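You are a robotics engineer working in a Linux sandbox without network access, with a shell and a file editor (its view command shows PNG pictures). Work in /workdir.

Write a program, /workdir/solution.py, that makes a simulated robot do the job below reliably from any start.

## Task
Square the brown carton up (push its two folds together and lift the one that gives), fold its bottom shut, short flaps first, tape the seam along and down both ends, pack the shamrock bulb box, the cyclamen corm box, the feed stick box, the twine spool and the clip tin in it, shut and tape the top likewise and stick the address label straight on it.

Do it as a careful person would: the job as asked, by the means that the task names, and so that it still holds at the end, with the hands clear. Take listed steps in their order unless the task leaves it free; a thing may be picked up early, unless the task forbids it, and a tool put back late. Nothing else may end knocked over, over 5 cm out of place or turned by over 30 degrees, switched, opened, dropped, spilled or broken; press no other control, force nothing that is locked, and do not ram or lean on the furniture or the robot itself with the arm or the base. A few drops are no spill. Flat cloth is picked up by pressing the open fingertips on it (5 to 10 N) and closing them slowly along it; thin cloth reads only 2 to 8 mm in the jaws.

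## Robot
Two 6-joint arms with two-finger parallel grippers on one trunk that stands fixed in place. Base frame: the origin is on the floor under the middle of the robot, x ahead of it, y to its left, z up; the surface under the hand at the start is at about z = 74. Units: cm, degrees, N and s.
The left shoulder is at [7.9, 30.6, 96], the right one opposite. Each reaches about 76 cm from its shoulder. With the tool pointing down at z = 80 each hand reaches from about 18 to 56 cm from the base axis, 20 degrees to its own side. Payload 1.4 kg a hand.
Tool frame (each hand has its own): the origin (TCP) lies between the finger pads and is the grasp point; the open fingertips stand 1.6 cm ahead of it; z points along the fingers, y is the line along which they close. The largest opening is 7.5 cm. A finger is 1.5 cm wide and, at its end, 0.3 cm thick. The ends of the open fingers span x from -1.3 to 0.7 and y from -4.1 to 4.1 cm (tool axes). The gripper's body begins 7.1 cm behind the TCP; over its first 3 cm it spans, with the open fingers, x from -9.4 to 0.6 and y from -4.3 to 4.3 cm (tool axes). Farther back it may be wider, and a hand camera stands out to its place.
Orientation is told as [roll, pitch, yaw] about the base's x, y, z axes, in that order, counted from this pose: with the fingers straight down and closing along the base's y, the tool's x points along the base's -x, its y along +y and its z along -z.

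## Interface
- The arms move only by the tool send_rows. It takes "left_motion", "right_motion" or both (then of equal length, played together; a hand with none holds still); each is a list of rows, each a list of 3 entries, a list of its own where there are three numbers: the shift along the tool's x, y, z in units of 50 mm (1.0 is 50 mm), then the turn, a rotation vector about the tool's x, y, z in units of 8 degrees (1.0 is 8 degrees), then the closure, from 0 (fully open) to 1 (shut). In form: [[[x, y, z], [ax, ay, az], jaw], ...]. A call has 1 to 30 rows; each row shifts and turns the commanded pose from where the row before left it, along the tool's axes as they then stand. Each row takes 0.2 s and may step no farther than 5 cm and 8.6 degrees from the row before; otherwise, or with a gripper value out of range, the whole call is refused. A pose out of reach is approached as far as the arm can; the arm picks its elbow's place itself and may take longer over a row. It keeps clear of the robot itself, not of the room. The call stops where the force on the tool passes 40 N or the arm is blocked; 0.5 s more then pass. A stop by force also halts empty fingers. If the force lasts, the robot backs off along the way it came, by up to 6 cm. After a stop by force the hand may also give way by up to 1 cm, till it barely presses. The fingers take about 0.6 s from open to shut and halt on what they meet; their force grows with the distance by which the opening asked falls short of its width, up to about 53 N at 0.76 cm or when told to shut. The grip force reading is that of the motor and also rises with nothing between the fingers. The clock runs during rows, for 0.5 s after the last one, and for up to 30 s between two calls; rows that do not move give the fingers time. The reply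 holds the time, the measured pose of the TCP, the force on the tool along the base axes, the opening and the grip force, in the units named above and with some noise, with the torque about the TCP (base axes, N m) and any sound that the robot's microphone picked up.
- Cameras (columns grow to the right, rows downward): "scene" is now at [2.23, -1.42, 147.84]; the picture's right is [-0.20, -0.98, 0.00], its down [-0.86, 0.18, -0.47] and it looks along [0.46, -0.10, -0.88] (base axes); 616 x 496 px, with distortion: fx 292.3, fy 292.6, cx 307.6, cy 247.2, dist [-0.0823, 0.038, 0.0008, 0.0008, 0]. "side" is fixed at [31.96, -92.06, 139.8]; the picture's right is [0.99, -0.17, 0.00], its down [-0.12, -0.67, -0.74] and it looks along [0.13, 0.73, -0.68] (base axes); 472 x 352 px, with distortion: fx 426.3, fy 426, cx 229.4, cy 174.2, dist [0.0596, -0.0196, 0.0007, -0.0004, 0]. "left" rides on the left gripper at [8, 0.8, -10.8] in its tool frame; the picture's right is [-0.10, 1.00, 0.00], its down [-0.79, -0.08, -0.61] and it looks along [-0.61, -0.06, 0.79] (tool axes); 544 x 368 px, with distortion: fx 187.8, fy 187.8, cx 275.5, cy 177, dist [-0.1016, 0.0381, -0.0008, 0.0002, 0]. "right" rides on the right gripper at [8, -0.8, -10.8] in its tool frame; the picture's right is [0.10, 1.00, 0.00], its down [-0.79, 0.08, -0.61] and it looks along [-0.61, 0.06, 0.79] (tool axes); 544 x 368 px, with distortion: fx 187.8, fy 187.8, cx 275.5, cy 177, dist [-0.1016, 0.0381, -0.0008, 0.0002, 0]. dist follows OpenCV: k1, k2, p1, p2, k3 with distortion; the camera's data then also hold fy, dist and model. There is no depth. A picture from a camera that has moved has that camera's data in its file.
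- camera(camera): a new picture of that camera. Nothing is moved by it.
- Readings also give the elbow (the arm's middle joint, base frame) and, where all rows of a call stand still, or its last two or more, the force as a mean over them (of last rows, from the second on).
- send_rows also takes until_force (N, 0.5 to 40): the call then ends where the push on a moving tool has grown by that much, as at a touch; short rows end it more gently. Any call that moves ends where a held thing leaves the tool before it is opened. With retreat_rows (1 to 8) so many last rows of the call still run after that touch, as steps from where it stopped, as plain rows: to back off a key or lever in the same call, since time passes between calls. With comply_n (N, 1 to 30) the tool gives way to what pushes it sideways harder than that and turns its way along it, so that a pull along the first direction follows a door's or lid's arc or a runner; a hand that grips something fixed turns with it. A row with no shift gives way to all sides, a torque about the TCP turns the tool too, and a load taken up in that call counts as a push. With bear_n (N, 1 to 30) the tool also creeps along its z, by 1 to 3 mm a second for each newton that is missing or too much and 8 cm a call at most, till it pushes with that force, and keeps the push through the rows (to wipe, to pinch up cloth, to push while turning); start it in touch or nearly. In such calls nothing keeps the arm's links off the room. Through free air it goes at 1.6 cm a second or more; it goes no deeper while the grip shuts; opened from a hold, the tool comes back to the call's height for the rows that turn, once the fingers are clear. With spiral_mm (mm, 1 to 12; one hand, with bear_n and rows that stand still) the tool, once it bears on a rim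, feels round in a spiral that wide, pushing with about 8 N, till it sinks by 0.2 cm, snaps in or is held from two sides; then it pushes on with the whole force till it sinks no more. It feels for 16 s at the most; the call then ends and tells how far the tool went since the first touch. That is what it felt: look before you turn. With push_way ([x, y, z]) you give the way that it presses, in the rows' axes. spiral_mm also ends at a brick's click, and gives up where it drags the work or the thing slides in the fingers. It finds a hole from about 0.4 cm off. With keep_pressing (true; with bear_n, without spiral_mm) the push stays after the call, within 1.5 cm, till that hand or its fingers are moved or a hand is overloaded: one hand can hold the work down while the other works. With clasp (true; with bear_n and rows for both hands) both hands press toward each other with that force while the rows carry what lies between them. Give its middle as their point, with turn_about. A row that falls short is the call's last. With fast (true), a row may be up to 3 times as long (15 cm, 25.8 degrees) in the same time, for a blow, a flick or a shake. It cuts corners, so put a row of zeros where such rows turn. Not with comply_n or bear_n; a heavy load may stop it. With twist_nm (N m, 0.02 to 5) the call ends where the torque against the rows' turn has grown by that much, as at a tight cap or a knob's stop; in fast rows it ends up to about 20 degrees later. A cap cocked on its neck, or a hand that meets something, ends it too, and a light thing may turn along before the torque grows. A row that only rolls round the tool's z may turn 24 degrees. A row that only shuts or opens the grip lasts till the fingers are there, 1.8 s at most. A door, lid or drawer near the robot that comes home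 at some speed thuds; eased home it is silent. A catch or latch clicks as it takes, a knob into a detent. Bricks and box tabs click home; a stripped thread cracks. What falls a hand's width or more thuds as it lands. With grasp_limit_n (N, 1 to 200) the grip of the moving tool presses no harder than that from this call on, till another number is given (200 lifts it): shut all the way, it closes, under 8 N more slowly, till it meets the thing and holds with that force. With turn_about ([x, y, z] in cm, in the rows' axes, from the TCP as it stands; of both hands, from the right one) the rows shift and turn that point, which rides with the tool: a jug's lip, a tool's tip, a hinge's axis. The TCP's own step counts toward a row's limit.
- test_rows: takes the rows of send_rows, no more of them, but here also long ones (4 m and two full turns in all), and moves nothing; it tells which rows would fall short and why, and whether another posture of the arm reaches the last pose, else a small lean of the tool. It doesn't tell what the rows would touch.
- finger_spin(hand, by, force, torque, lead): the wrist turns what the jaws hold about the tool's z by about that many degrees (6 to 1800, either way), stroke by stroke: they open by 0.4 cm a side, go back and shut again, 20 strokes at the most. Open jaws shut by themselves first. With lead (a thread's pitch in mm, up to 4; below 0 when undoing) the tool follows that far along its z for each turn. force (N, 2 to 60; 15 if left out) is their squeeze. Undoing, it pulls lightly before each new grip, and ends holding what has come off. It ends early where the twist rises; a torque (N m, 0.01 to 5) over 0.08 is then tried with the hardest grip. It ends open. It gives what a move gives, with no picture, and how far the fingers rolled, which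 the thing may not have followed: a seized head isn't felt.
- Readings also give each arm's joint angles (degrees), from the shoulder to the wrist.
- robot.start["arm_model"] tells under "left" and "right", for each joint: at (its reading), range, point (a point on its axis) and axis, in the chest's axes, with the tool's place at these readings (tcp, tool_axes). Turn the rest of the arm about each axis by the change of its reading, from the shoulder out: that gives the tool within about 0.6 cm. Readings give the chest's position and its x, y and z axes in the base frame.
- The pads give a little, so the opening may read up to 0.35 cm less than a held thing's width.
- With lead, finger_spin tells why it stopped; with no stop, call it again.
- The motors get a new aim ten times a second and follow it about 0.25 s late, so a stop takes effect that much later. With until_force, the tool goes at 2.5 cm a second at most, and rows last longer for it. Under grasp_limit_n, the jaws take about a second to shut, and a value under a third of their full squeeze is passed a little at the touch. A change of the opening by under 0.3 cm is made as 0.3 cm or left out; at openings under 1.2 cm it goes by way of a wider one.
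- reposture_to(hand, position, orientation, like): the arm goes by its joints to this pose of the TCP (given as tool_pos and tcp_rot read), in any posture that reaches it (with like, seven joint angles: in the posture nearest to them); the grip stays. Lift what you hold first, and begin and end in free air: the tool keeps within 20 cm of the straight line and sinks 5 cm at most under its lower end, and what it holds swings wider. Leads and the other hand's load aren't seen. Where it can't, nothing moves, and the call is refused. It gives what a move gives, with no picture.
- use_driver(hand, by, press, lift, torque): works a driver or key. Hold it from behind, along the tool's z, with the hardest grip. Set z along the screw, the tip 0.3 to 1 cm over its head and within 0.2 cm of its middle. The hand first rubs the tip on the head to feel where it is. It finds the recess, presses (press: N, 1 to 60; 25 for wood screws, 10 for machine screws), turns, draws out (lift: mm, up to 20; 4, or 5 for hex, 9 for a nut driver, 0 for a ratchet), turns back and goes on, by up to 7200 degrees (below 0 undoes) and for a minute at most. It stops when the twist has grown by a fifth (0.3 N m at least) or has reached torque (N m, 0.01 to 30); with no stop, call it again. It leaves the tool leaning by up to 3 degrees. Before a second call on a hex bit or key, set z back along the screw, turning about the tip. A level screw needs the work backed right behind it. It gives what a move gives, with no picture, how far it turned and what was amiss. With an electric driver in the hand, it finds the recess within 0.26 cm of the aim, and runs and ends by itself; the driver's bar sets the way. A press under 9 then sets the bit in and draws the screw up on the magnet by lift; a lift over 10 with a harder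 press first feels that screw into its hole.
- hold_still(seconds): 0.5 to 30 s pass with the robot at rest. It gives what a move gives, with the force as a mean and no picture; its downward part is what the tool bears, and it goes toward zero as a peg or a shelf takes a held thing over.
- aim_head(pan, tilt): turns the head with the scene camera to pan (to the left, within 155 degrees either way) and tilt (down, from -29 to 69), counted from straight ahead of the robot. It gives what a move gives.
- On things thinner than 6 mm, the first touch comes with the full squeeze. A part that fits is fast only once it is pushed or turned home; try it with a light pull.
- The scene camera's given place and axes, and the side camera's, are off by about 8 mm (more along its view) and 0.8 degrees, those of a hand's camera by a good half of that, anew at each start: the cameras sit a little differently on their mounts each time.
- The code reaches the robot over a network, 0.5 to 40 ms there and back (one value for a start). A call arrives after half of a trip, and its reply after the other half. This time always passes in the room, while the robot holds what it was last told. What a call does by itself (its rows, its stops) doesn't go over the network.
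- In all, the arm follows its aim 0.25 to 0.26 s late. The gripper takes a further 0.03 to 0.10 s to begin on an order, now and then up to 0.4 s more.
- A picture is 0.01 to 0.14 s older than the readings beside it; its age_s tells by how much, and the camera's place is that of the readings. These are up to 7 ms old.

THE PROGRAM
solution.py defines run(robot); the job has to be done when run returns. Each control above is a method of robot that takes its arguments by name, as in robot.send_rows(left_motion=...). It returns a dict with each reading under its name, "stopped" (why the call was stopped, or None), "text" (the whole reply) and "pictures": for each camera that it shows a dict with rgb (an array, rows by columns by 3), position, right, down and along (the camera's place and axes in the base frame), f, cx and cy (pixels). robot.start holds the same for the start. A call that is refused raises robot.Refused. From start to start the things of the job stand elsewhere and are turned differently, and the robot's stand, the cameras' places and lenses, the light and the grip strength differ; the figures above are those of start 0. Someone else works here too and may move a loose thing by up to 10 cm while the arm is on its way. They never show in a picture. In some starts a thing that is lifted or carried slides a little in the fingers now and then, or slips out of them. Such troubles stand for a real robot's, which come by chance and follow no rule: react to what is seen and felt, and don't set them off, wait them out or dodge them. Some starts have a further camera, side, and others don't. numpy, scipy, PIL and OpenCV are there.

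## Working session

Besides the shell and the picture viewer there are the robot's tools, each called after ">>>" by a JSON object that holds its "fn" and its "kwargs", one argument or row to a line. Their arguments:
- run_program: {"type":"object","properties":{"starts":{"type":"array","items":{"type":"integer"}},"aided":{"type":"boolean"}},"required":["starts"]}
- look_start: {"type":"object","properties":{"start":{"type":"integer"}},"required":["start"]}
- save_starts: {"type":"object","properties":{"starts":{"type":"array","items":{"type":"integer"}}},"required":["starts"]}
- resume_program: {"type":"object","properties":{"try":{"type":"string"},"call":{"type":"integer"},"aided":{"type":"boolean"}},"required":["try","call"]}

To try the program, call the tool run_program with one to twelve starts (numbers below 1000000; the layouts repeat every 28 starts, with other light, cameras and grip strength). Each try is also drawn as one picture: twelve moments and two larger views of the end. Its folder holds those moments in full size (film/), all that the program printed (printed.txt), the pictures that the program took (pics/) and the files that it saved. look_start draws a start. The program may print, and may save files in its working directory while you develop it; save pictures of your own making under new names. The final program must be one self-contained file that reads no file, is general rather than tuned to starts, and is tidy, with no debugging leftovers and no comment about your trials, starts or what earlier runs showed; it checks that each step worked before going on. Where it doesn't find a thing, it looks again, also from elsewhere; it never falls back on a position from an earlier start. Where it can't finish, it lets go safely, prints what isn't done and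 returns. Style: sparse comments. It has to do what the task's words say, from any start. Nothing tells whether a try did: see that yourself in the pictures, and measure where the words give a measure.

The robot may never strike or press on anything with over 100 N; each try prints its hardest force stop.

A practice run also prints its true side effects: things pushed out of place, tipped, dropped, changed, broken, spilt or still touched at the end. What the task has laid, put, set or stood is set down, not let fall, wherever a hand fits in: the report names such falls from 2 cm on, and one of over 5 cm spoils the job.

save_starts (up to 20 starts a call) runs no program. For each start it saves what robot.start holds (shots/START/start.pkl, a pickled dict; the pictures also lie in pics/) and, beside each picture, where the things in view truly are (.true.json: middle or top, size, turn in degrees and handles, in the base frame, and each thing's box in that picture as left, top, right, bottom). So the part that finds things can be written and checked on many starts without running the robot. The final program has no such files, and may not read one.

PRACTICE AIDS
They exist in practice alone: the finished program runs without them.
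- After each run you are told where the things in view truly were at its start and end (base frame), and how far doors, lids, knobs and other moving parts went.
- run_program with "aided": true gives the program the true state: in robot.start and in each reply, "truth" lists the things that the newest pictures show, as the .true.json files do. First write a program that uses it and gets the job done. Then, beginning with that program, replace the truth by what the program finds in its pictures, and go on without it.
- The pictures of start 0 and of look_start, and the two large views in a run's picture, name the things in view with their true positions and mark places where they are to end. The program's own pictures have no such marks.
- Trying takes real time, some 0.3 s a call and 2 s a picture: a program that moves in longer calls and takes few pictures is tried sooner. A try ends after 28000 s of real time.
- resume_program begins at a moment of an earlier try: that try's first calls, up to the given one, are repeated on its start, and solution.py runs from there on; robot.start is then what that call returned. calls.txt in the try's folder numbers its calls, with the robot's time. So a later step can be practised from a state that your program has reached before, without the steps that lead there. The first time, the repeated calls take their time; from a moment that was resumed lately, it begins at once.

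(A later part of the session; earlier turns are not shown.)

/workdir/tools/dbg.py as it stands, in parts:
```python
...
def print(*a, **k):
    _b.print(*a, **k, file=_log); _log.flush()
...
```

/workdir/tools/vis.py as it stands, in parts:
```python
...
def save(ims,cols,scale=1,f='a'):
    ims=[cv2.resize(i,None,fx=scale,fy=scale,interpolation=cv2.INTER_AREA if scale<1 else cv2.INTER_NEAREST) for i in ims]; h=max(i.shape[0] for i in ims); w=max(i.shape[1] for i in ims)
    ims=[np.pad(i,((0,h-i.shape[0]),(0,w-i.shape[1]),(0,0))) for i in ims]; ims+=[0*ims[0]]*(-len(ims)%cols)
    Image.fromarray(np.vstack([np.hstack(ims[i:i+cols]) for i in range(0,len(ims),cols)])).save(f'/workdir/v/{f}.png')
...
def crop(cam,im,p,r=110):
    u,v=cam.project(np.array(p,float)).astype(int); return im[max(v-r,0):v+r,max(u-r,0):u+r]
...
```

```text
truly, at the start (base frame, cm): brown carton middle [43.8, -32.2, 74.2], turned -67.0 degrees; shamrock bulb box middle [29.1, -13.1, 76.0], turned 96.0 degrees; brown carton inside top [39.7, -33.9, 82.8], turned -67.0 degrees; cyclamen corm box middle [38.2, -8.5, 76.0], turned 27.0 degrees; feed stick box middle [48.0, 12.9, 75.2], turned 5.0 degrees; twine spool middle [40.4, 5.5, 75.9], turned -137.0 degrees; clip tin middle [69.2, 1.3, 75.5], turned 109.0 degrees; address label middle [54.7, -6.9, 81.5], turned -94.0 degrees; brown carton left bottom flap middle [34.1, -32.5, 74.9], turned to 0.0 degrees (shut 90.0, open 0.0); brown carton front bottom flap middle [35.1, -35.9, 74.2], turned to 0.0 degrees (shut 90.0, open 0.0); brown carton left wall middle [42.4, -29.0, 74.9], turned to 2.0 degrees (shut 90.0, open 0.0); spider plantlet middle [44.9, 53.3, 79.8], turned 90.0 degrees; brown carton left top flap middle [50.7, -25.5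, 74.9], turned to 0.0 degrees (shut 90.0, open 0.0); brown carton back bottom flap middle [41.8, -51.5, 75.2], turned to 0.0 degrees (shut 90.0, open 0.0); brown carton front top flap middle [52.4, -28.5, 74.2], turned to 0.0 degrees (shut 90.0, open 0.0); brown carton back wall middle [50.4, -47.8, 75.2], turned to 178.0 degrees (shut 90.0, open 0.0)
truly, at the end (base frame, cm): brown carton middle [48.3, -26.0, 79.2], turned -63.0 degrees; shamrock bulb box middle [46.4, -33.5, 76.7], turned -61.0 degrees; brown carton inside top [40.6, -29.9, 74.8], turned -63.0 degrees; cyclamen corm box middle [41.0, -36.5, 76.7], turned 118.0 degrees; feed stick box middle [41.0, -22.3, 75.9], turned 119.0 degrees; twine spool middle [35.0, -24.3, 76.6], turned -19.0 degrees; clip tin middle [38.2, -29.7, 76.0], turned 119.0 degrees; address label middle [36.5, -31.3, 84.5], turned -153.0 degrees; brown carton back top flap middle [36.6, -31.9, 84.3], turned to 90.2 degrees (shut 90.0, open 0.0); spider plantlet middle [44.9, 53.3, 79.8], turned 90.0 degrees; brown carton back wall middle [32.8, -33.8, 79.2], turned to 89.9 degrees (shut 90.0, open 0.0); brown carton right top flap middle [44.1, -36.9, 83.9], turned to 90.0 degrees (shut 90.0, open 0.0); spider plantlet middle [51.9, 53.3, 79.8], turned 90.0 degrees; blue vial middle [46.5, 64.0, 78.1], turned 90.0 degrees; brown carton front top flap middle [44.5, -28.0, 84.3], turned to 90.2 degrees (shut 90.0, open 0.0); brown carton back bottom flap middle [36.6, -31.9, 74.2], turned to 90.0 degrees (shut 90.0, open 0.0)
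truly, parts that move: brown carton left bottom flap turns from 90 (shut) to 0 (open) degrees: 0 at the start, 0 to 132.3 on the way, 89.7 at the end; brown carton front bottom flap turns from 90 (shut) to 0 (open) degrees: 0 at the start, -0.6 to 90.3 on the way, 90 at the end; brown carton left wall turns from 90 (shut) to 0 (open) degrees: 2 at the start, 2 to 135 on the way, 90.1 at the end; brown carton left top flap turns from 90 (shut) to 0 (open) degrees: 0 at the start, 0 to 127.4 on the way, 90 at the end; brown carton back bottom flap turns from 90 (shut) to 0 (open) degrees: 0 at the start, 0 to 90.3 on the way, 90 at the end; brown carton front top flap turns from 90 (shut) to 0 (open) degrees: 0 at the start, 0 to 90.3 on the way, 90.2 at the end; brown carton back wall turns from 90 (shut) to 0 (open) degrees: 178 at the start, 45 to 178 on the way, 89.9 at the end; brown carton back top flap turns from 90 (shut) to 0 (open) degrees: 0 at the start, -2.4 to 90.3 on the way, 90.2 at the end
The parcel is packed, taped and labelled.

start 301: the program ran to its end; ended at 1407 s after 532 calls; force stops 0; side effects: none; picture: runs/144_start301/film.png
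truly, at the start (base frame, cm): brown carton middle [54.3, -16.8, 74.2], turned -111.0 degrees; shamrock bulb box middle [49.9, 7.9, 76.0], turned -165.0 degrees; brown carton inside top [50.2, -15.3, 82.8], turned -111.0 degrees; cyclamen corm box middle [50.5, 27.1, 76.0], turned 91.0 degrees; feed stick box middle [36.7, 5.6, 75.2], turned -57.0 degrees; twine spool middle [45.7, 17.3, 75.9], turned 85.0 degrees; clip tin middle [64.6, 23.7, 75.5], turned -169.0 degrees; address label middle [61.2, 5.9, 81.5], turned -97.0 degrees; brown carton front bottom flap middle [45.5, -13.5, 74.2], turned to 0.0 degrees (shut 90.0, open 0.0); brown carton left bottom flap middle [47.2, -10.4, 74.9], turned to 0.0 degrees (shut 90.0, open 0.0); brown carton back bottom flap middle [39.5, -29.4, 75.2], turned to 0.0 degrees (shut 90.0, open 0.0); brown carton right bottom flap middle [38.7, -32.8, 74.5], turned to -0.0 degrees (shut 90.0, open 0.0); brown carton left wall middle [55.6, -13.6, 74.9], turned to 2.0 degrees (shut 90.0, open 0.0); brown carton back wall middle [48.3, -32.7, 75.2], turned to 178.0 degrees (shut 90.0, open 0.0); spider plantlet middle [49.9, 63.3, 79.8], turned 90.0 degrees; brown carton left top flap middle [64.0, -16.7, 74.9], turned to 0.0 degrees (shut 90.0, open 0.0)
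truly, at the end (base frame, cm): brown carton middle [49.2, -12.5, 79.2], turned -43.0 degrees; shamrock bulb box middle [50.2, -20.8, 76.7], turned -41.0 degrees; brown carton inside top [43.2, -18.8, 74.8], turned -43.0 degrees; cyclamen corm box middle [46.0, -25.3, 76.7], turned 140.0 degrees; feed stick box middle [41.0, -11.4, 75.9], turned 139.0 degrees; twine spool middle [36.4, -15.7, 76.6], turned -179.0 degrees; clip tin middle [41.3, -19.7, 75.8], turned -152.0 degrees; address label middle [39.9, -21.2, 84.5], turned -132.0 degrees; spider plantlet middle [49.9, 63.3, 79.8], turned 90.0 degrees; brown carton back wall middle [37.2, -25.1, 79.2], turned to 90.1 degrees (shut 90.0, open 0.0); brown carton back top flap middle [40.2, -22.0, 84.3], turned to 90.2 degrees (shut 90.0, open 0.0); brown carton right top flap middle [48.9, -24.2, 83.9], turned to 90.0 degrees (shut 90.0, open 0.0); spider plantlet middle [56.9, 63.3, 79.8], turned 90.0 degrees; brown carton right wall middle [52.0, -27.2, 79.2], turned to 89.9 degrees (shut 90.0, open 0.0); blue vial middle [51.5, 74.0, 78.1], turned 90.0 degrees; brown carton back bottom flap middle [40.2, -22.0, 74.2], turned to 90.0 degrees (shut 90.0, open 0.0)
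truly, parts that move: brown carton front bottom flap turns from 90 (shut) to 0 (open) degrees: 0 at the start, -0.1 to 90.3 on the way, 90 at the end; brown carton left bottom flap turns from 90 (shut) to 0 (open) degrees: 0 at the start, 0 to 129.2 on the way, 89.7 at the end; brown carton back bottom flap turns from 90 (shut) to 0 (open) degrees: 0 at the start, 0 to 90.3 on the way, 90 at the end; brown carton right bottom flap turns from 90 (shut) to 0 (open) degrees: -0 at the start, -0 to 128.4 on the way, 89.7 at the end; brown carton left wall turns from 90 (shut) to 0 (open) degrees: 2 at the start, 2 to 135 on the way, 89.9 at the end; brown carton back wall turns from 90 (shut) to 0 (open) degrees: 178 at the start, 45 to 178 on the way, 90.1 at the end; brown carton left top flap turns from 90 (shut) to 0 (open) degrees: 0 at the start, 0 to 126.6 on the way, 90 at the end; brown carton back top flap turns from 90 (shut) to 0 (open) degrees: 0 at the start, -3.8 to 90.3 on the way, 90.2 at the end
The parcel is packed, taped and labelled.

start 302: the program ran to its end; ended at 1544 s after 596 calls; force stops 0; side effects: none; picture: runs/144_start302/film.png
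truly, at the start (base frame, cm): shamrock bulb box middle [32.6, 2.1, 76.0], turned -173.0 degrees; brown carton inside top [40.0, -21.5, 82.8], turned -90.0 degrees; cyclamen corm box middle [43.8, -2.7, 76.0], turned 130.0 degrees; feed stick box middle [31.0, 14.8, 75.2], turned 34.0 degrees; twine spool middle [43.9, 17.0, 75.9], turned 64.0 degrees; clip tin middle [60.2, 10.9, 75.5], turned 3.0 degrees; address label middle [54.0, -1.0, 81.5], turned -90.0 degrees; brown carton left bottom flap middle [35.5, -18.0, 74.9], turned to 0.0 degrees (shut 90.0, open 0.0); brown carton front bottom flap middle [35.1, -21.5, 74.2], turned to 0.0 degrees (shut 90.0, open 0.0); brown carton left wall middle [44.5, -18.0, 74.9], turned to 2.0 degrees (shut 90.0, open 0.0); brown carton back bottom flap middle [35.1, -38.5, 75.2], turned to 0.0 degrees (shut 90.0, open 0.0); spider plantlet middle [44.9, 58.3, 79.8], turned 90.0 degrees; brown carton back wall middle [44.5, -38.5, 75.2], turned to 178.0 degrees (shut 90.0, open 0.0); brown carton right bottom flap middle [35.5, -42.0, 74.5], turned to -0.0 degrees (shut 90.0, open 0.0); brown carton left top flap middle [53.5, -18.0, 74.9], turned to 0.0 degrees (shut 90.0, open 0.0); brown carton front top flap middle [53.9, -21.5, 74.2], turned to 0.0 degrees (shut 90.0, open 0.0)
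truly, at the end (base frame, cm): brown carton middle [49.1, -19.5, 79.2], turned -50.0 degrees; shamrock bulb box middle [49.0, -27.1, 76.7], turned 128.0 degrees; brown carton inside top [42.4, -25.0, 74.8], turned -50.0 degrees; cyclamen corm box middle [44.6, -31.7, 76.7], turned 131.0 degrees; feed stick box middle [41.2, -17.5, 75.9], turned 130.0 degrees; clip tin middle [40.3, -25.7, 75.8], turned 33.0 degrees; address label middle [38.7, -26.7, 84.5], turned -139.0 degrees; spider plantlet middle [44.9, 58.3, 79.8], turned 90.0 degrees; brown carton back wall middle [35.7, -30.5, 79.2], turned to 89.9 degrees (shut 90.0, open 0.0); brown carton back top flap middle [39.0, -27.8, 84.3], turned to 90.2 degrees (shut 90.0, open 0.0); brown carton right top flap middle [47.4, -31.1, 83.9], turned to 90.0 degrees (shut 90.0, open 0.0); spider plantlet middle [51.9, 58.3, 79.8], turned 90.0 degrees; red tape gun middle [45.6, -64.6, 76.9], turned 9.0 degrees; blue vial middle [46.5, 69.0, 78.1], turned 90.0 degrees; brown carton right wall middle [50.1, -34.4, 79.2], turned to 90.1 degrees (shut 90.0, open 0.0); brown carton back bottom flap middle [39.0, -27.8, 74.2], turned to 90.0 degrees (shut 90.0, open 0.0)
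truly, parts that move: brown carton left bottom flap turns from 90 (shut) to 0 (open) degrees: 0 at the start, 0 to 130.1 on the way, 89.7 at the end; brown carton front bottom flap turns from 90 (shut) to 0 (open) degrees: 0 at the start, -0.5 to 90.3 on the way, 90 at the end; brown carton left wall turns from 90 (shut) to 0 (open) degrees: 2 at the start, 2 to 112.6 on the way, 90.1 at the end; brown carton back bottom flap turns from 90 (shut) to 0 (open) degrees: 0 at the start, -0.1 to 90.3 on the way, 90 at the end; brown carton back wall turns from 90 (shut) to 0 (open) degrees: 178 at the start, 45 to 178 on the way, 89.9 at the end; brown carton right bottom flap turns from 90 (shut) to 0 (open) degrees: -0 at the start, -0 to 129.5 on the way, 89.7 at the end; brown carton left top flap turns from 90 (shut) to 0 (open) degrees: 0 at the start, 0 to 126.6 on the way, 90 at the end; brown carton front top flap turns from 90 (shut) to 0 (open) degrees: 0 at the start, 0 to 90.3 on the way, 90.2 at the end
Trouble in shutting and taping the bottom: the tape does not run all the way.
Trouble in putting the tape gun back: the tape gun has slipped from the right hand.
The parcel is packed, taped and labelled.

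start 303: the program ran to its end; ended at 1544 s after 587 calls; force stops 0; side effects: none; picture: runs/144_start303/film.png
truly, at the start (base frame, cm): brown carton middle [39.5, -8.0, 74.2], turned -71.0 degrees; shamrock bulb box middle [34.4, 37.1, 76.0], turned 129.0 degrees; brown carton inside top [35.3, -9.5, 82.8], turned -71.0 degrees; cyclamen corm box middle [31.7, 14.5, 76.0], turned 91.0 degrees; feed stick box middle [39.5, 18.7, 75.2], turned 87.0 degrees; twine spool middle [44.5, 32.8, 75.9], turned -45.0 degrees; clip tin middle [56.2, 25.7, 75.5], turned -61.0 degrees; address label middle [56.1, 13.2, 81.5], turned -105.0 degrees; brown carton left bottom flap middle [29.8, -7.6, 74.9], turned to 0.0 degrees (shut 90.0, open 0.0); brown carton front bottom flap middle [30.6, -11.1, 74.2], turned to 0.0 degrees (shut 90.0, open 0.0); brown carton left wall middle [38.3, -4.7, 74.9], turned to 2.0 degrees (shut 90.0, open 0.0); brown carton left top flap middle [46.8, -1.8, 74.9], turned to 0.0 degrees (shut 90.0, open 0.0); brown carton front top flap middle [48.4, -5.0, 74.2], turned to 0.0 degrees (shut 90.0, open 0.0); brown carton back bottom flap middle [36.1, -27.1, 75.2], turned to 0.0 degrees (shut 90.0, open 0.0); brown carton back wall middle [45.0, -24.1, 75.2], turned to 178.0 degrees (shut 90.0, open 0.0); brown carton right bottom flap middle [37.6, -30.3, 74.5], turned to -0.0 degrees (shut 90.0, open 0.0)
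truly, at the end (base frame, cm): brown carton middle [49.9, -11.9, 79.2], turned -44.0 degrees; brown carton inside top [43.8, -18.1, 74.8], turned -44.0 degrees; cyclamen corm box middle [46.5, -24.2, 76.7], turned -42.0 degrees; feed stick box middle [42.3, -11.2, 75.9], turned 135.0 degrees; twine spool middle [41.9, -19.0, 76.2], turned 72.0 degrees; clip tin middle [37.0, -15.1, 76.2], turned -44.0 degrees; address label middle [40.5, -20.5, 84.5], turned -133.0 degrees; red tape gun middle [49.4, -53.1, 76.9], turned 29.0 degrees; brown carton back wall middle [37.8, -24.4, 79.2], turned to 90.2 degrees (shut 90.0, open 0.0); brown carton back top flap middle [40.8, -21.3, 84.3], turned to 90.1 degrees (shut 90.0, open 0.0); brown carton right top flap middle [49.5, -23.6, 83.9], turned to 89.8 degrees (shut 90.0, open 0.0); spider plantlet middle [51.9, 73.3, 79.8], turned 90.0 degrees; brown carton right wall middle [52.6, -26.6, 79.2], turned to 89.8 degrees (shut 90.0, open 0.0)
truly, parts that move: brown carton left bottom flap turns from 90 (shut) to 0 (open) degrees: 0 at the start, 0 to 130.4 on the way, 89.7 at the end; brown carton front bottom flap turns from 90 (shut) to 0 (open) degrees: 0 at the start, -0.9 to 90.3 on the way, 90 at the end; brown carton left wall turns from 90 (shut) to 0 (open) degrees: 2 at the start, 2 to 108.6 on the way, 89.8 at the end; brown carton left top flap turns from 90 (shut) to 0 (open) degrees: 0 at the start, 0 to 124.5 on the way, 89.8 at the end; brown carton front top flap turns from 90 (shut) to 0 (open) degrees: 0 at the start, 0 to 90.3 on the way, 88.8 at the end; brown carton back bottom flap turns from 90 (shut) to 0 (open) degrees: 0 at the start, 0 to 90.3 on the way, 90 at the end; brown carton back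 wall turns from 90 (shut) to 0 (open) degrees: 178 at the start, 45 to 178 on the way, 90.2 at the end; brown carton right bottom flap turns from 90 (shut) to 0 (open) degrees: -0 at the start, -0 to 126.6 on the way, 89.7 at the end
Trouble in shutting and taping the top: the tape did not take on the wall.
The parcel is packed, taped and labelled.

start 304: the program ran to its end; ended at 1283 s after 496 calls; force stops 0; side effects: none; picture: runs/144_start304/film.png
truly, at the start (base frame, cm): shamrock bulb box middle [26.9, 2.4, 76.0], turned 89.0 degrees; brown carton inside top [36.0, -20.8, 82.8], turned -92.0 degrees; cyclamen corm box middle [40.1, 0.9, 76.0], turned -140.0 degrees; feed stick box middle [40.1, 26.4, 75.2], turned -155.0 degrees; twine spool middle [37.2, 11.4, 75.9], turned -105.0 degrees; clip tin middle [25.1, 18.6, 75.5], turned 91.0 degrees; address label middle [52.7, 3.1, 81.5], turned -112.0 degrees; brown carton left bottom flap middle [31.6, -17.1, 74.9], turned to 0.0 degrees (shut 90.0, open 0.0); brown carton left wall middle [40.6, -17.4, 74.9], turned to 2.0 degrees (shut 90.0, open 0.0); brown carton front bottom flap middle [31.1, -20.6, 74.2], turned to 0.0 degrees (shut 90.0, open 0.0); brown carton left top flap middle [49.6, -17.7, 74.9], turned to 0.0 degrees (shut 90.0, open 0.0); brown carton front top flap middle [49.9, -21.2, 74.2], turned to 0.0 degrees (shut 90.0, open 0.0); brown carton back bottom flap middle [30.6, -37.6, 75.2], turned to 0.0 degrees (shut 90.0, open 0.0); brown carton back wall middle [40.0, -37.9, 75.2], turned to 178.0 degrees (shut 90.0, open 0.0); brown carton right bottom flap middle [30.9, -41.1, 74.5], turned to -0.0 degrees (shut 90.0, open 0.0); label feeder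 middle [55.1, 2.1, 77.7], turned -112.0 degrees
truly, at the end (base frame, cm): shamrock bulb box middle [49.7, -22.9, 76.7], turned -45.0 degrees; brown carton inside top [42.9, -21.1, 74.8], turned -47.0 degrees; cyclamen corm box middle [45.5, -27.6, 76.7], turned -45.0 degrees; feed stick box middle [41.2, -13.4, 75.9], turned 134.0 degrees; twine spool middle [36.1, -17.3, 76.6], turned 30.0 degrees; clip tin middle [40.8, -21.7, 75.8], turned 144.0 degrees; address label middle [39.4, -22.9, 84.5], turned -135.0 degrees; spider plantlet middle [39.9, 63.3, 79.8], turned 90.0 degrees; spider plantlet middle [46.9, 63.3, 79.8], turned 90.0 degrees; red tape gun middle [43.4, -63.9, 76.9], turned 20.0 degrees; brown carton back wall middle [36.5, -27.0, 79.2], turned to 89.9 degrees (shut 90.0, open 0.0); brown carton back top flap middle [39.6, -24.0, 84.3], turned to 90.2 degrees (shut 90.0, open 0.0); blue vial middle [41.5, 74.0, 78.1], turned 90.0 degrees; cuttings block middle [50.5, 63.5, 76.1], turned -90.0 degrees; purple cutting middle [54.0, 63.8, 79.8], turned 90.0 degrees; brown carton right top flap middle [48.2, -26.8, 83.9], turned to 90.0 degrees (shut 90.0, open 0.0)
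truly, parts that move: brown carton left bottom flap turns from 90 (shut) to 0 (open) degrees: 0 at the start, 0 to 130.9 on the way, 89.7 at the end; brown carton left wall turns from 90 (shut) to 0 (open) degrees: 2 at the start, 2 to 110.5 on the way, 90.1 at the end; brown carton front bottom flap turns from 90 (shut) to 0 (open) degrees: 0 at the start, -0.2 to 90.3 on the way, 90 at the end; brown carton left top flap turns from 90 (shut) to 0 (open) degrees: 0 at the start, 0 to 127.8 on the way, 90 at the end; brown carton front top flap turns from 90 (shut) to 0 (open) degrees: 0 at the start, 0 to 90.3 on the way, 90.2 at the end; brown carton back bottom flap turns from 90 (shut) to 0 (open) degrees: 0 at the start, 0 to 90.3 on the way, 90 at the end; brown carton back wall turns from 90 (shut) to 0 (open) degrees: 178 at the start, 45 to 178 on the way, 89.9 at the end; brown carton right bottom flap turns from 90 (shut) to 0 (open) degrees: -0 at the start, -0 to 127.6 on the way, 89.7 at the end
The parcel is packed, taped and labelled.

start 306: the program ran to its end; ended at 1335 s after 516 calls; force stops 0; side effects: none; picture: runs/144_start306/film.png
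truly, at the start (base frame, cm): shamrock bulb box middle [29.8, 9.8, 76.0], turned 135.0 degrees; brown carton inside top [40.0, -11.5, 82.8], turned -90.0 degrees; cyclamen corm box middle [53.1, 26.8, 76.0], turned -66.0 degrees; feed stick box middle [42.3, 6.1, 75.2], turned 45.0 degrees; twine spool middle [41.9, 28.6, 75.9], turned 108.0 degrees; clip tin middle [64.7, 22.4, 75.5], turned -34.0 degrees; address label middle [54.0, 9.0, 81.5], turned -90.0 degrees; brown carton left bottom flap middle [35.5, -8.0, 74.9], turned to 0.0 degrees (shut 90.0, open 0.0); brown carton front bottom flap middle [35.1, -11.5, 74.2], turned to 0.0 degrees (shut 90.0, open 0.0); brown carton left wall middle [44.5, -8.0, 74.9], turned to 2.0 degrees (shut 90.0, open 0.0); brown carton back bottom flap middle [35.1, -28.5, 75.2], turned to 0.0 degrees (shut 90.0, open 0.0); brown carton left top flap middle [53.5, -8.0, 74.9], turned to 0.0 degrees (shut 90.0, open 0.0); brown carton front top flap middle [53.9, -11.5, 74.2], turned to 0.0 degrees (shut 90.0, open 0.0); brown carton back wall middle [44.5, -28.5, 75.2], turned to 178.0 degrees (shut 90.0, open 0.0); brown carton right bottom flap middle [35.5, -32.0, 74.5], turned to -0.0 degrees (shut 90.0, open 0.0); brown carton right wall middle [44.5, -32.0, 74.5], turned to 2.0 degrees (shut 90.0, open 0.0)
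truly, at the end (base frame, cm): brown carton middle [49.9, -11.9, 79.2], turned -43.0 degrees; shamrock bulb box middle [50.6, -19.3, 76.7], turned 136.0 degrees; brown carton inside top [44.0, -18.2, 74.8], turned -43.0 degrees; cyclamen corm box middle [46.7, -24.3, 76.7], turned 137.0 degrees; feed stick box middle [41.3, -10.8, 75.9], turned -42.0 degrees; twine spool middle [41.8, -18.9, 76.4], turned -135.0 degrees; clip tin middle [36.7, -14.8, 76.2], turned -37.0 degrees; address label middle [40.5, -20.4, 84.5], turned -132.0 degrees; red tape gun middle [44.7, -54.1, 76.9], turned 9.0 degrees; spider plantlet middle [44.8, 68.3, 79.8], turned 90.0 degrees; brown carton back wall middle [38.1, -24.6, 79.2], turned to 90.3 degrees (shut 90.0, open 0.0); brown carton back top flap middle [41.0, -21.4, 84.3], turned to 90.2 degrees (shut 90.0, open 0.0); spider plantlet middle [51.8, 68.3, 79.8], turned 90.0 degrees; brown carton right top flap middle [49.7, -23.6, 83.9], turned to 89.9 degrees (shut 90.0, open 0.0); brown carton right wall middle [52.8, -26.6, 79.2], turned to 89.7 degrees (shut 90.0, open 0.0); brown carton back bottom flap middle [41.0, -21.4, 74.2], turned to 90.0 degrees (shut 90.0, open 0.0)
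truly, parts that move: brown carton left bottom flap turns from 90 (shut) to 0 (open) degrees: 0 at the start, 0 to 128.4 on the way, 89.7 at the end; brown carton front bottom flap turns from 90 (shut) to 0 (open) degrees: 0 at the start, -0.4 to 90.3 on the way, 90 at the end; brown carton left wall turns from 90 (shut) to 0 (open) degrees: 2 at the start, 2 to 110.8 on the way, 89.7 at the end; brown carton back bottom flap turns from 90 (shut) to 0 (open) degrees: 0 at the start, 0 to 90.3 on the way, 90 at the end; brown carton left top flap turns from 90 (shut) to 0 (open) degrees: 0 at the start, 0 to 125.5 on the way, 89.9 at the end; brown carton front top flap turns from 90 (shut) to 0 (open) degrees: 0 at the start, 0 to 90.3 on the way, 90.2 at the end; brown carton back wall turns from 90 (shut) to 0 (open) degrees: 178 at the start, 45 to 178 on the way, 90.3 at the end; brown carton right bottom flap turns from 90 (shut) to 0 (open) degrees: -0 at the start, -0 to 127.7 on the way, 89.7 at the end
The parcel is packed, taped and labelled.
```

```bash
cd /workdir && cmp solution.py old/final_144.py && echo same && cat src/*.py | cmp - solution.py && echo same2 && wc solution.py && ls runs | grep '^144' && ls runs/144_start302 runs/144_start302/film && ls runs/144_start302/pics | tail -8
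```

```text
same
same2
  2653  16912 131838 solution.py
144_start296
144_start297
144_start298
144_start299
144_start300
144_start301
144_start302
144_start303
144_start304
144_start306
144_start319
144_start333
runs/144_start302:
calls.txt
film
film.png
pics
printed.txt
solution.py

runs/144_start302/film:
00_0s.png
01_160s.png
02_468s.png
03_658s.png
04_834s.png
05_1021s.png
06_1197s.png
07_1251s.png
08_1381s.png
09_1401s.png
10_1504s.png
11_1544s.png
625_scene.json
625_scene.png
626_scene.json
626_scene.png
629_right.json
629_right.png
638_right.json
638_right.png
```

```bash
cd /workdir && cat tools/mont.py; python3 - <<'E'
from PIL import Image
import glob
for d in sorted(glob.glob('runs/144_start*')):
    f=sorted(glob.glob(d+'/film/*.png'))[-1]
    s=sorted(glob.glob(d+'/pics/*_scene.png'))[-1]
    print(f, Image.open(f).size, s, Image.open(d+'/film.png').size)
E
```

```text
import sys,glob
from PIL import Image, ImageDraw
# mont.py out cols scale [crop=l,t,r,b] files...
out,cols,scale=sys.argv[1],int(sys.argv[2]),float(sys.argv[3]); fs=sys.argv[4:]; crop=None
ims=[]
for f in fs:
    if f.startswith('crop='):
        crop=tuple(map(int,f[5:].split(','))) if f[5:] else None; continue
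    im=Image.open(f).convert('RGB')
    if crop: im=im.crop(crop)
    im=im.resize((int(im.width*scale),int(im.height*scale)),Image.LANCZOS)
    ImageDraw.Draw(im).text((3,3),f.split('/')[-1][:-4],fill=(255,255,0)); ims.append(im)
w=max(i.width for i in ims);h=max(i.height for i in ims)
W=Image.new('RGB',(w*min(cols,len(ims)),h*((len(ims)+cols-1)//cols)))
for k,i in enumerate(ims): W.paste(i,((k%cols)*w,(k//cols)*h))
W.save(out)
runs/144_start296/film/11_1361s.png (640, 400) runs/144_start296/pics/561_scene.png (1280, 1000)
runs/144_start297/film/11_1349s.png (640, 400) runs/144_start297/pics/540_scene.png (1280, 1000)
runs/144_start298/film/11_1505s.png (640, 400) runs/144_start298/pics/600_scene.png (1280, 1000)
runs/144_start299/film/11_1318s.png (640, 400) runs/144_start299/pics/539_scene.png (1280, 1000)
runs/144_start300/film/11_1401s.png (640, 400) runs/144_start300/pics/550_scene.png (1280, 1000)
runs/144_start301/film/11_1407s.png (640, 400) runs/144_start301/pics/563_scene.png (1280, 1000)
runs/144_start302/film/11_1544s.png (640, 400) runs/144_start302/pics/626_scene.png (1280, 1000)
runs/144_start303/film/11_1544s.png (640, 400) runs/144_start303/pics/617_scene.png (1280, 1000)
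runs/144_start304/film/11_1283s.png (640, 400) runs/144_start304/pics/524_scene.png (1280, 1000)
runs/144_start306/film/11_1335s.png (640, 400) runs/144_start306/pics/544_scene.png (1280, 1000)
runs/144_start319/film/11_1426s.png (640, 400) runs/144_start319/pics/572_scene.png (1280, 1000)
runs/144_start333/film/11_1514s.png (640, 400) runs/144_start333/pics/595_scene.png (1280, 1000)
```

View /workdir/runs/144_start302/film.png

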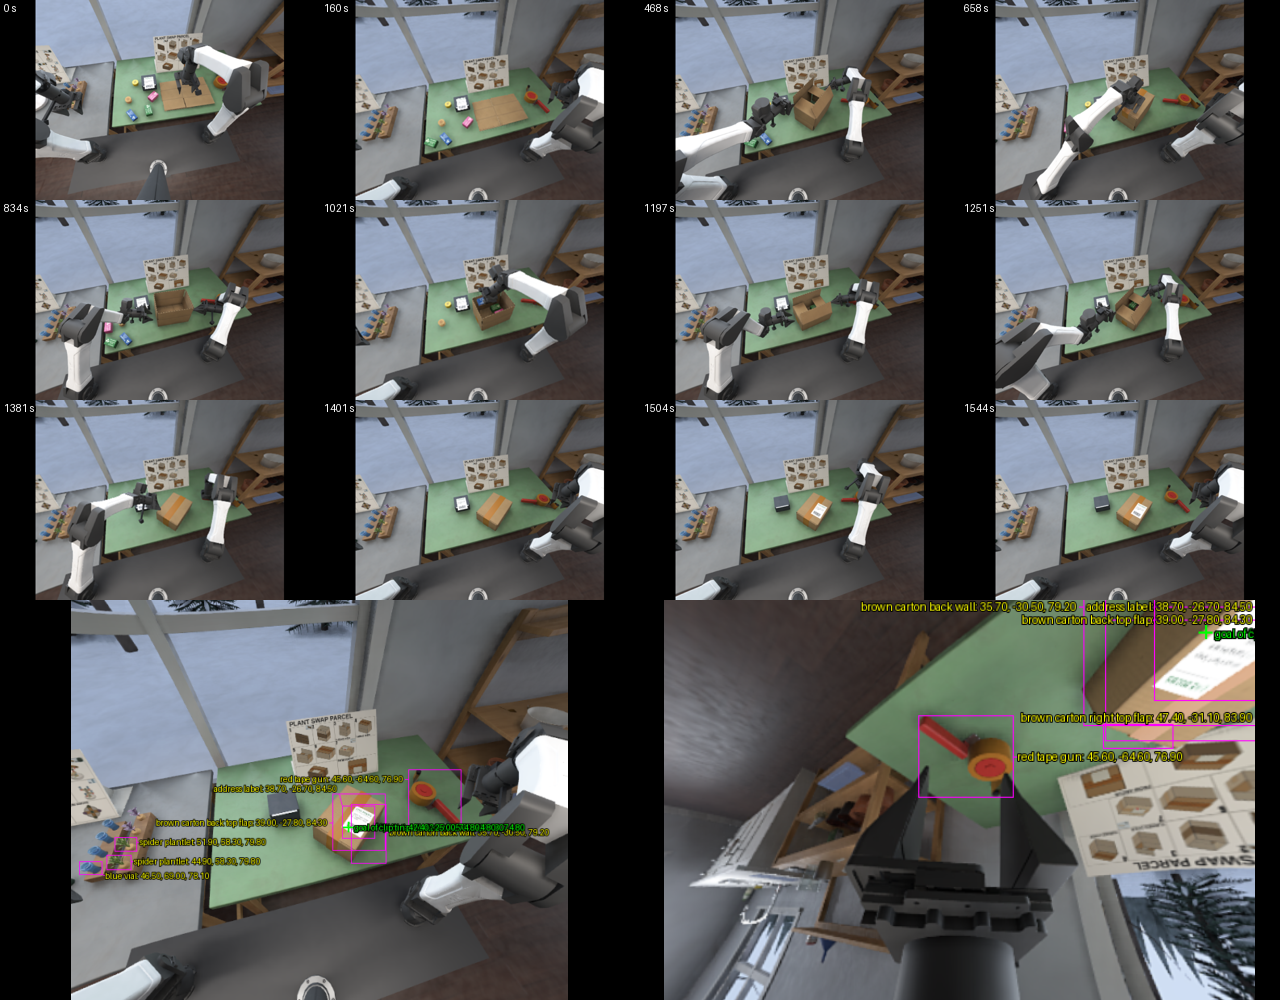

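```bash
cd /workdir && python3 - <<'E'
from PIL import Image, ImageDraw
import glob
ds=sorted(glob.glob('runs/144_start*'))
for part in range(2):
    W=Image.new('RGB',(3*600,2*450))
    for k,d in enumerate(ds[part*6:part*6+6]):
        s=sorted(glob.glob(d+'/pics/*_scene.png'))[-1]
        im=Image.open(s).convert('RGB').crop((190,150,490,375)).resize((600,450),Image.LANCZOS)
        ImageDraw.Draw(im).text((3,3),d[-3:],fill=(255,255,0))
        W.paste(im,((k%3)*600,(k//3)*450))
    W.save(f'v/end144_{part}.png')
E
```

```text
(no output)
```

View /workdir/v/end144_0.png

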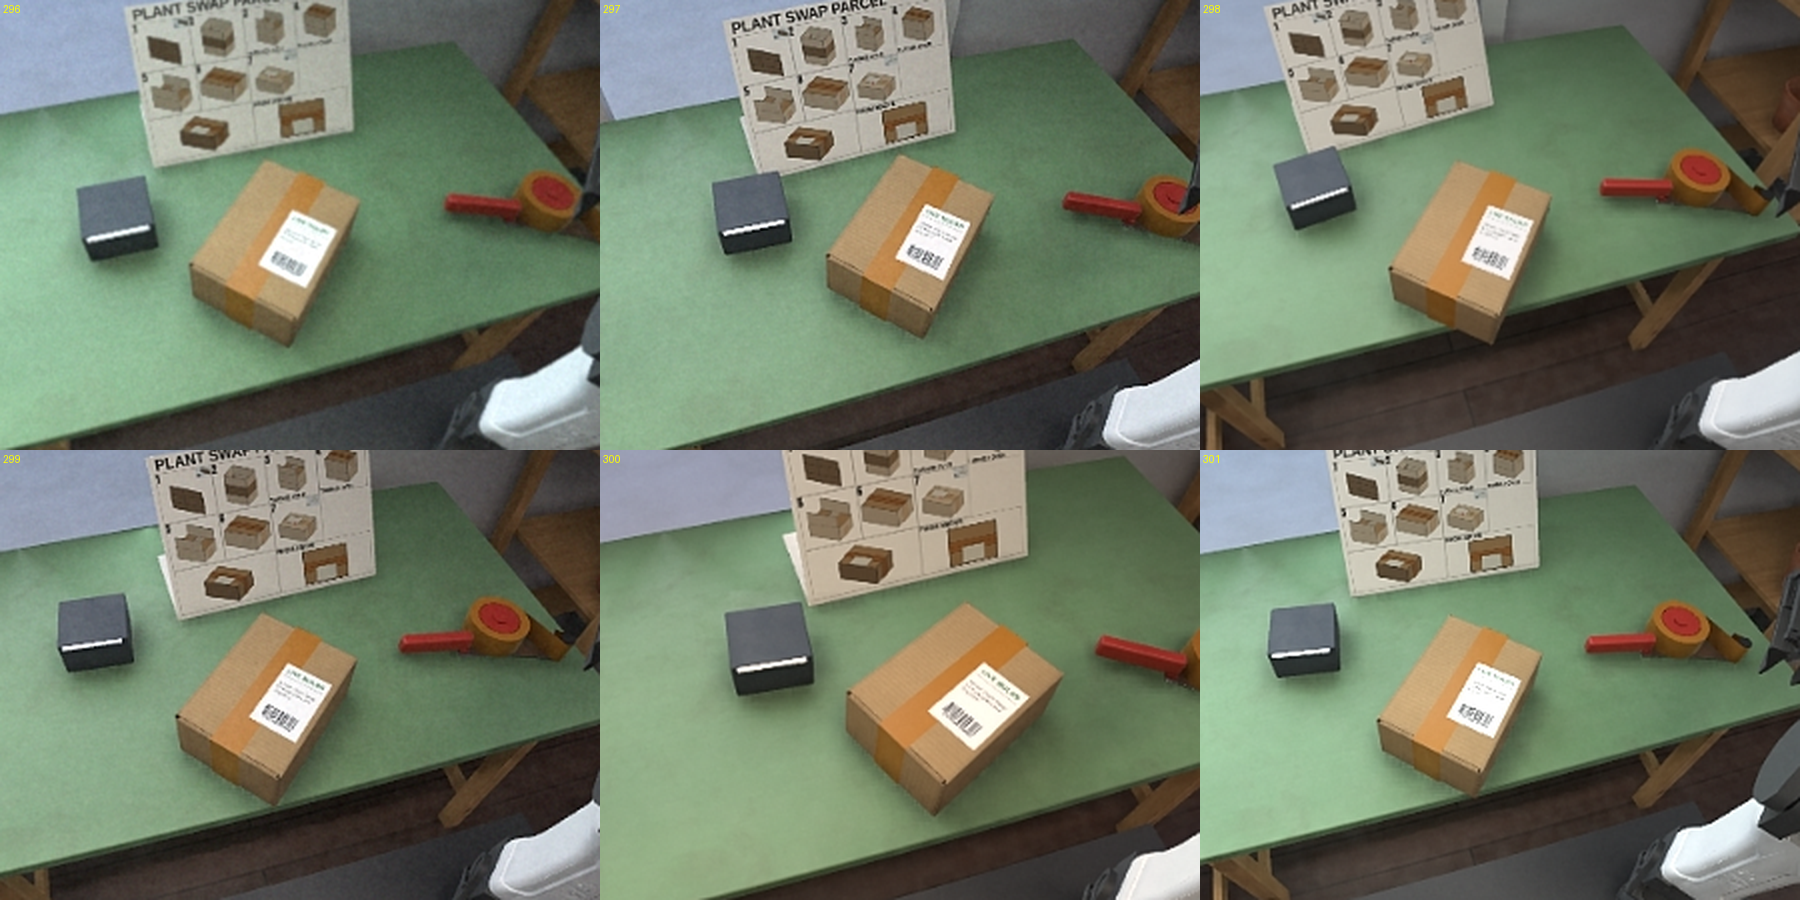

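View /workdir/v/end144_1.png

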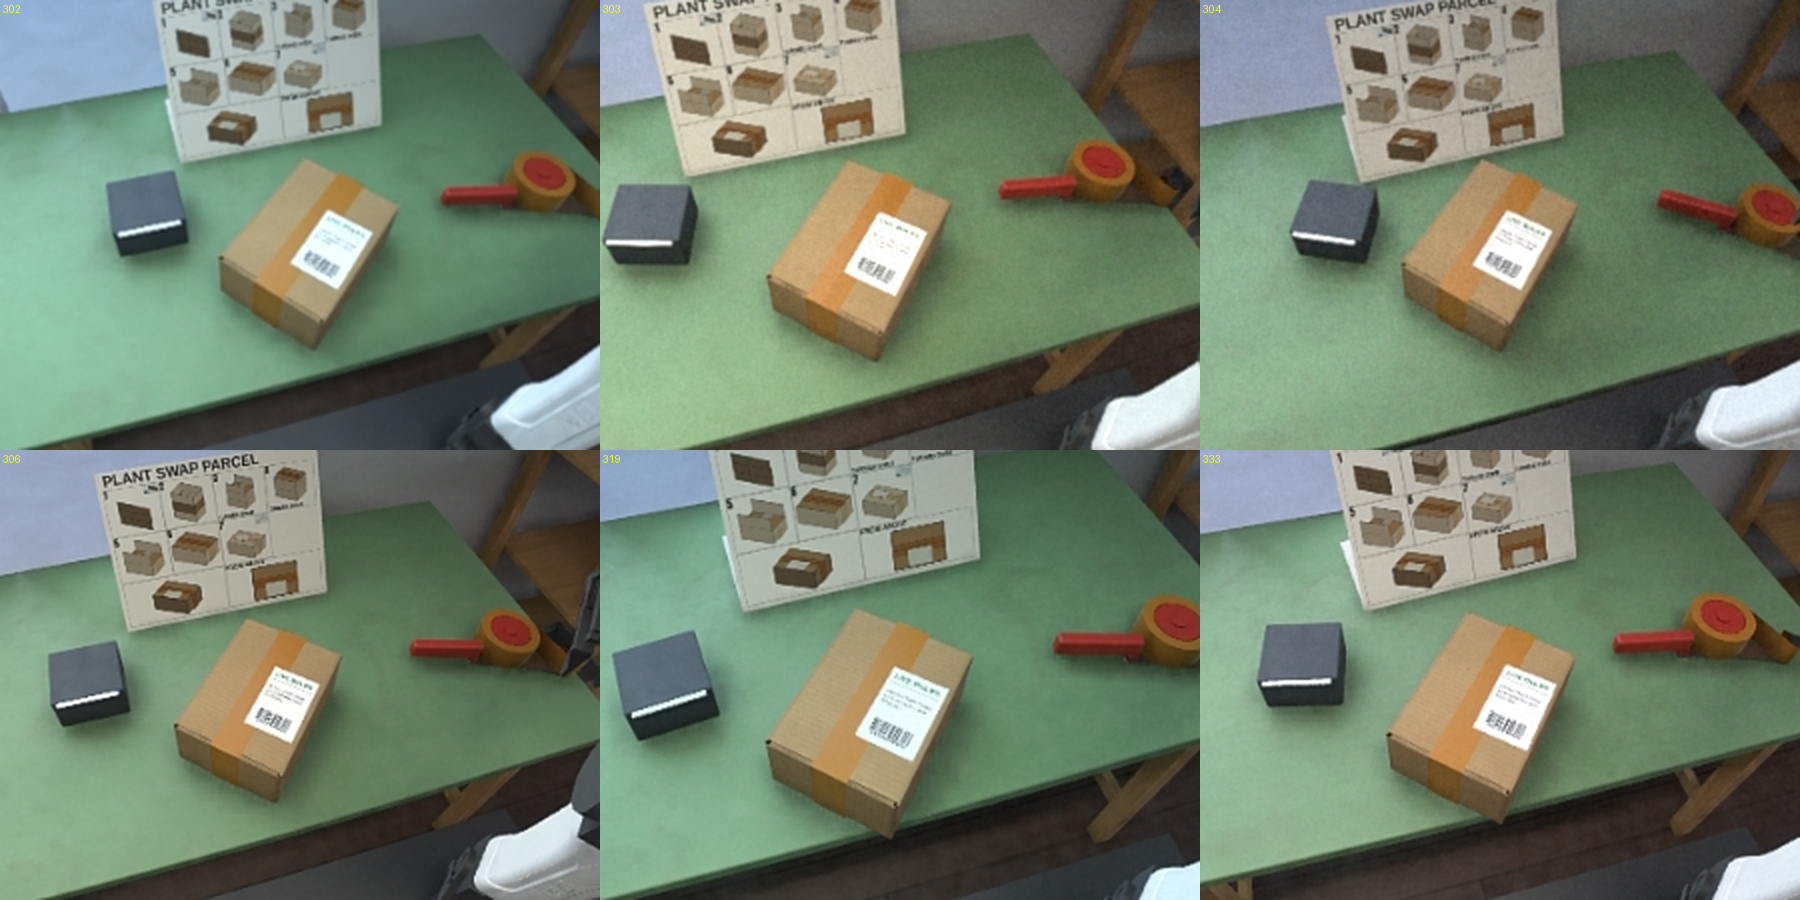

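```bash
cd /workdir && python3 - <<'E'
from PIL import Image, ImageDraw
import glob
ds=sorted(glob.glob('runs/144_start*'))
W=Image.new('RGB',(6*330,4*230))
for k,d in enumerate(ds):
    fs=sorted(glob.glob(d+'/film/*.png'))
    for j,f in enumerate((fs[0],fs[-1])):
        im=Image.open(f).convert('RGB').crop((190,90,560,340)).resize((330,228),Image.LANCZOS)
        ImageDraw.Draw(im).text((3,3),d[-3:]+(' start',' end')[j],fill=(255,255,0))
        W.paste(im,(((k%3)*2+j)*330,(k//3)*230))
W.save('v/end144_2.png')
E
for d in runs/144_start*; do echo "== $d"; cmp $d/solution.py solution.py; cut -c1-200 $d/printed.txt | head -20; done
```

```text
== runs/144_start296
The parcel is packed, taped and labelled.
== runs/144_start297
The parcel is packed, taped and labelled.
== runs/144_start298
Trouble in shutting and taping the bottom: the tape gun has slipped from the right hand.
Trouble in packing: the twine spool has slipped from the right hand.
The parcel is packed, taped and labelled.
== runs/144_start299
The parcel is packed, taped and labelled.
== runs/144_start300
The parcel is packed, taped and labelled.
== runs/144_start301
The parcel is packed, taped and labelled.
== runs/144_start302
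Trouble in shutting and taping the bottom: the tape does not run all the way.
Trouble in putting the tape gun back: the tape gun has slipped from the right hand.
The parcel is packed, taped and labelled.
== runs/144_start303
Trouble in shutting and taping the top: the tape did not take on the wall.
The parcel is packed, taped and labelled.
== runs/144_start304
The parcel is packed, taped and labelled.
== runs/144_start306
The parcel is packed, taped and labelled.
== runs/144_start319
The parcel is packed, taped and labelled.
== runs/144_start333
Trouble in packing: the shamrock bulb box has slipped from the left hand.
The parcel is packed, taped and labelled.
```

View /workdir/v/end144_2.png

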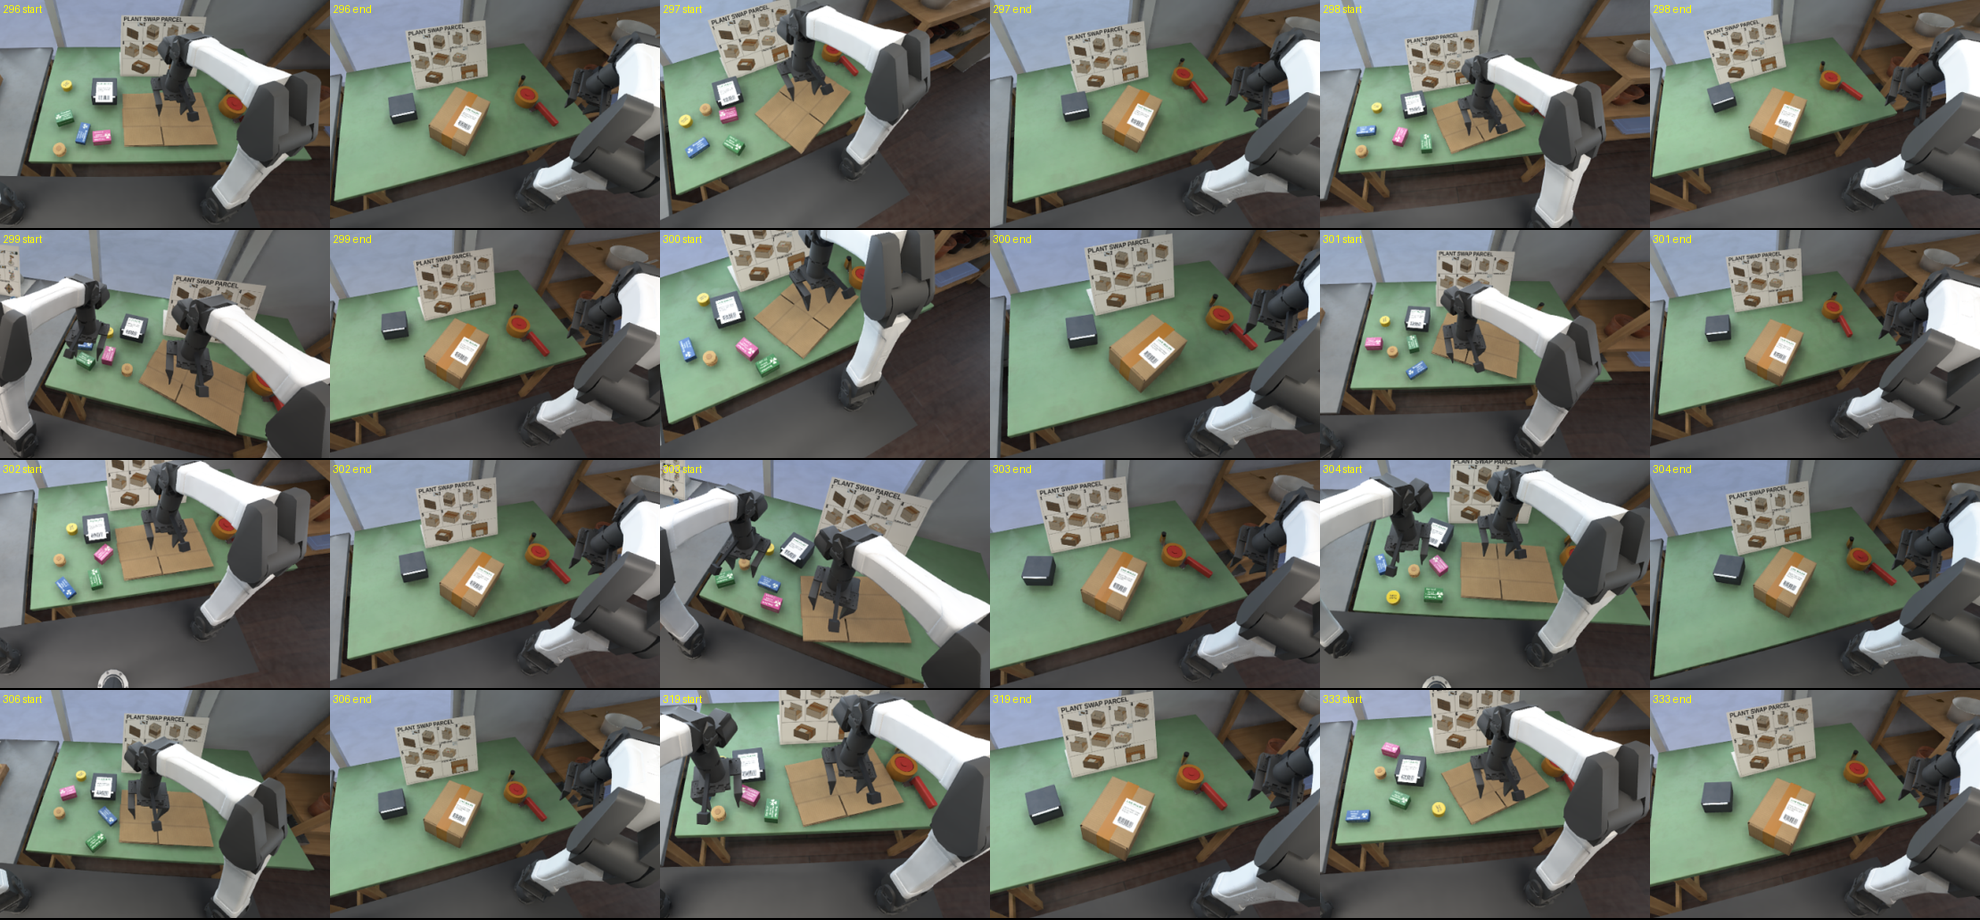

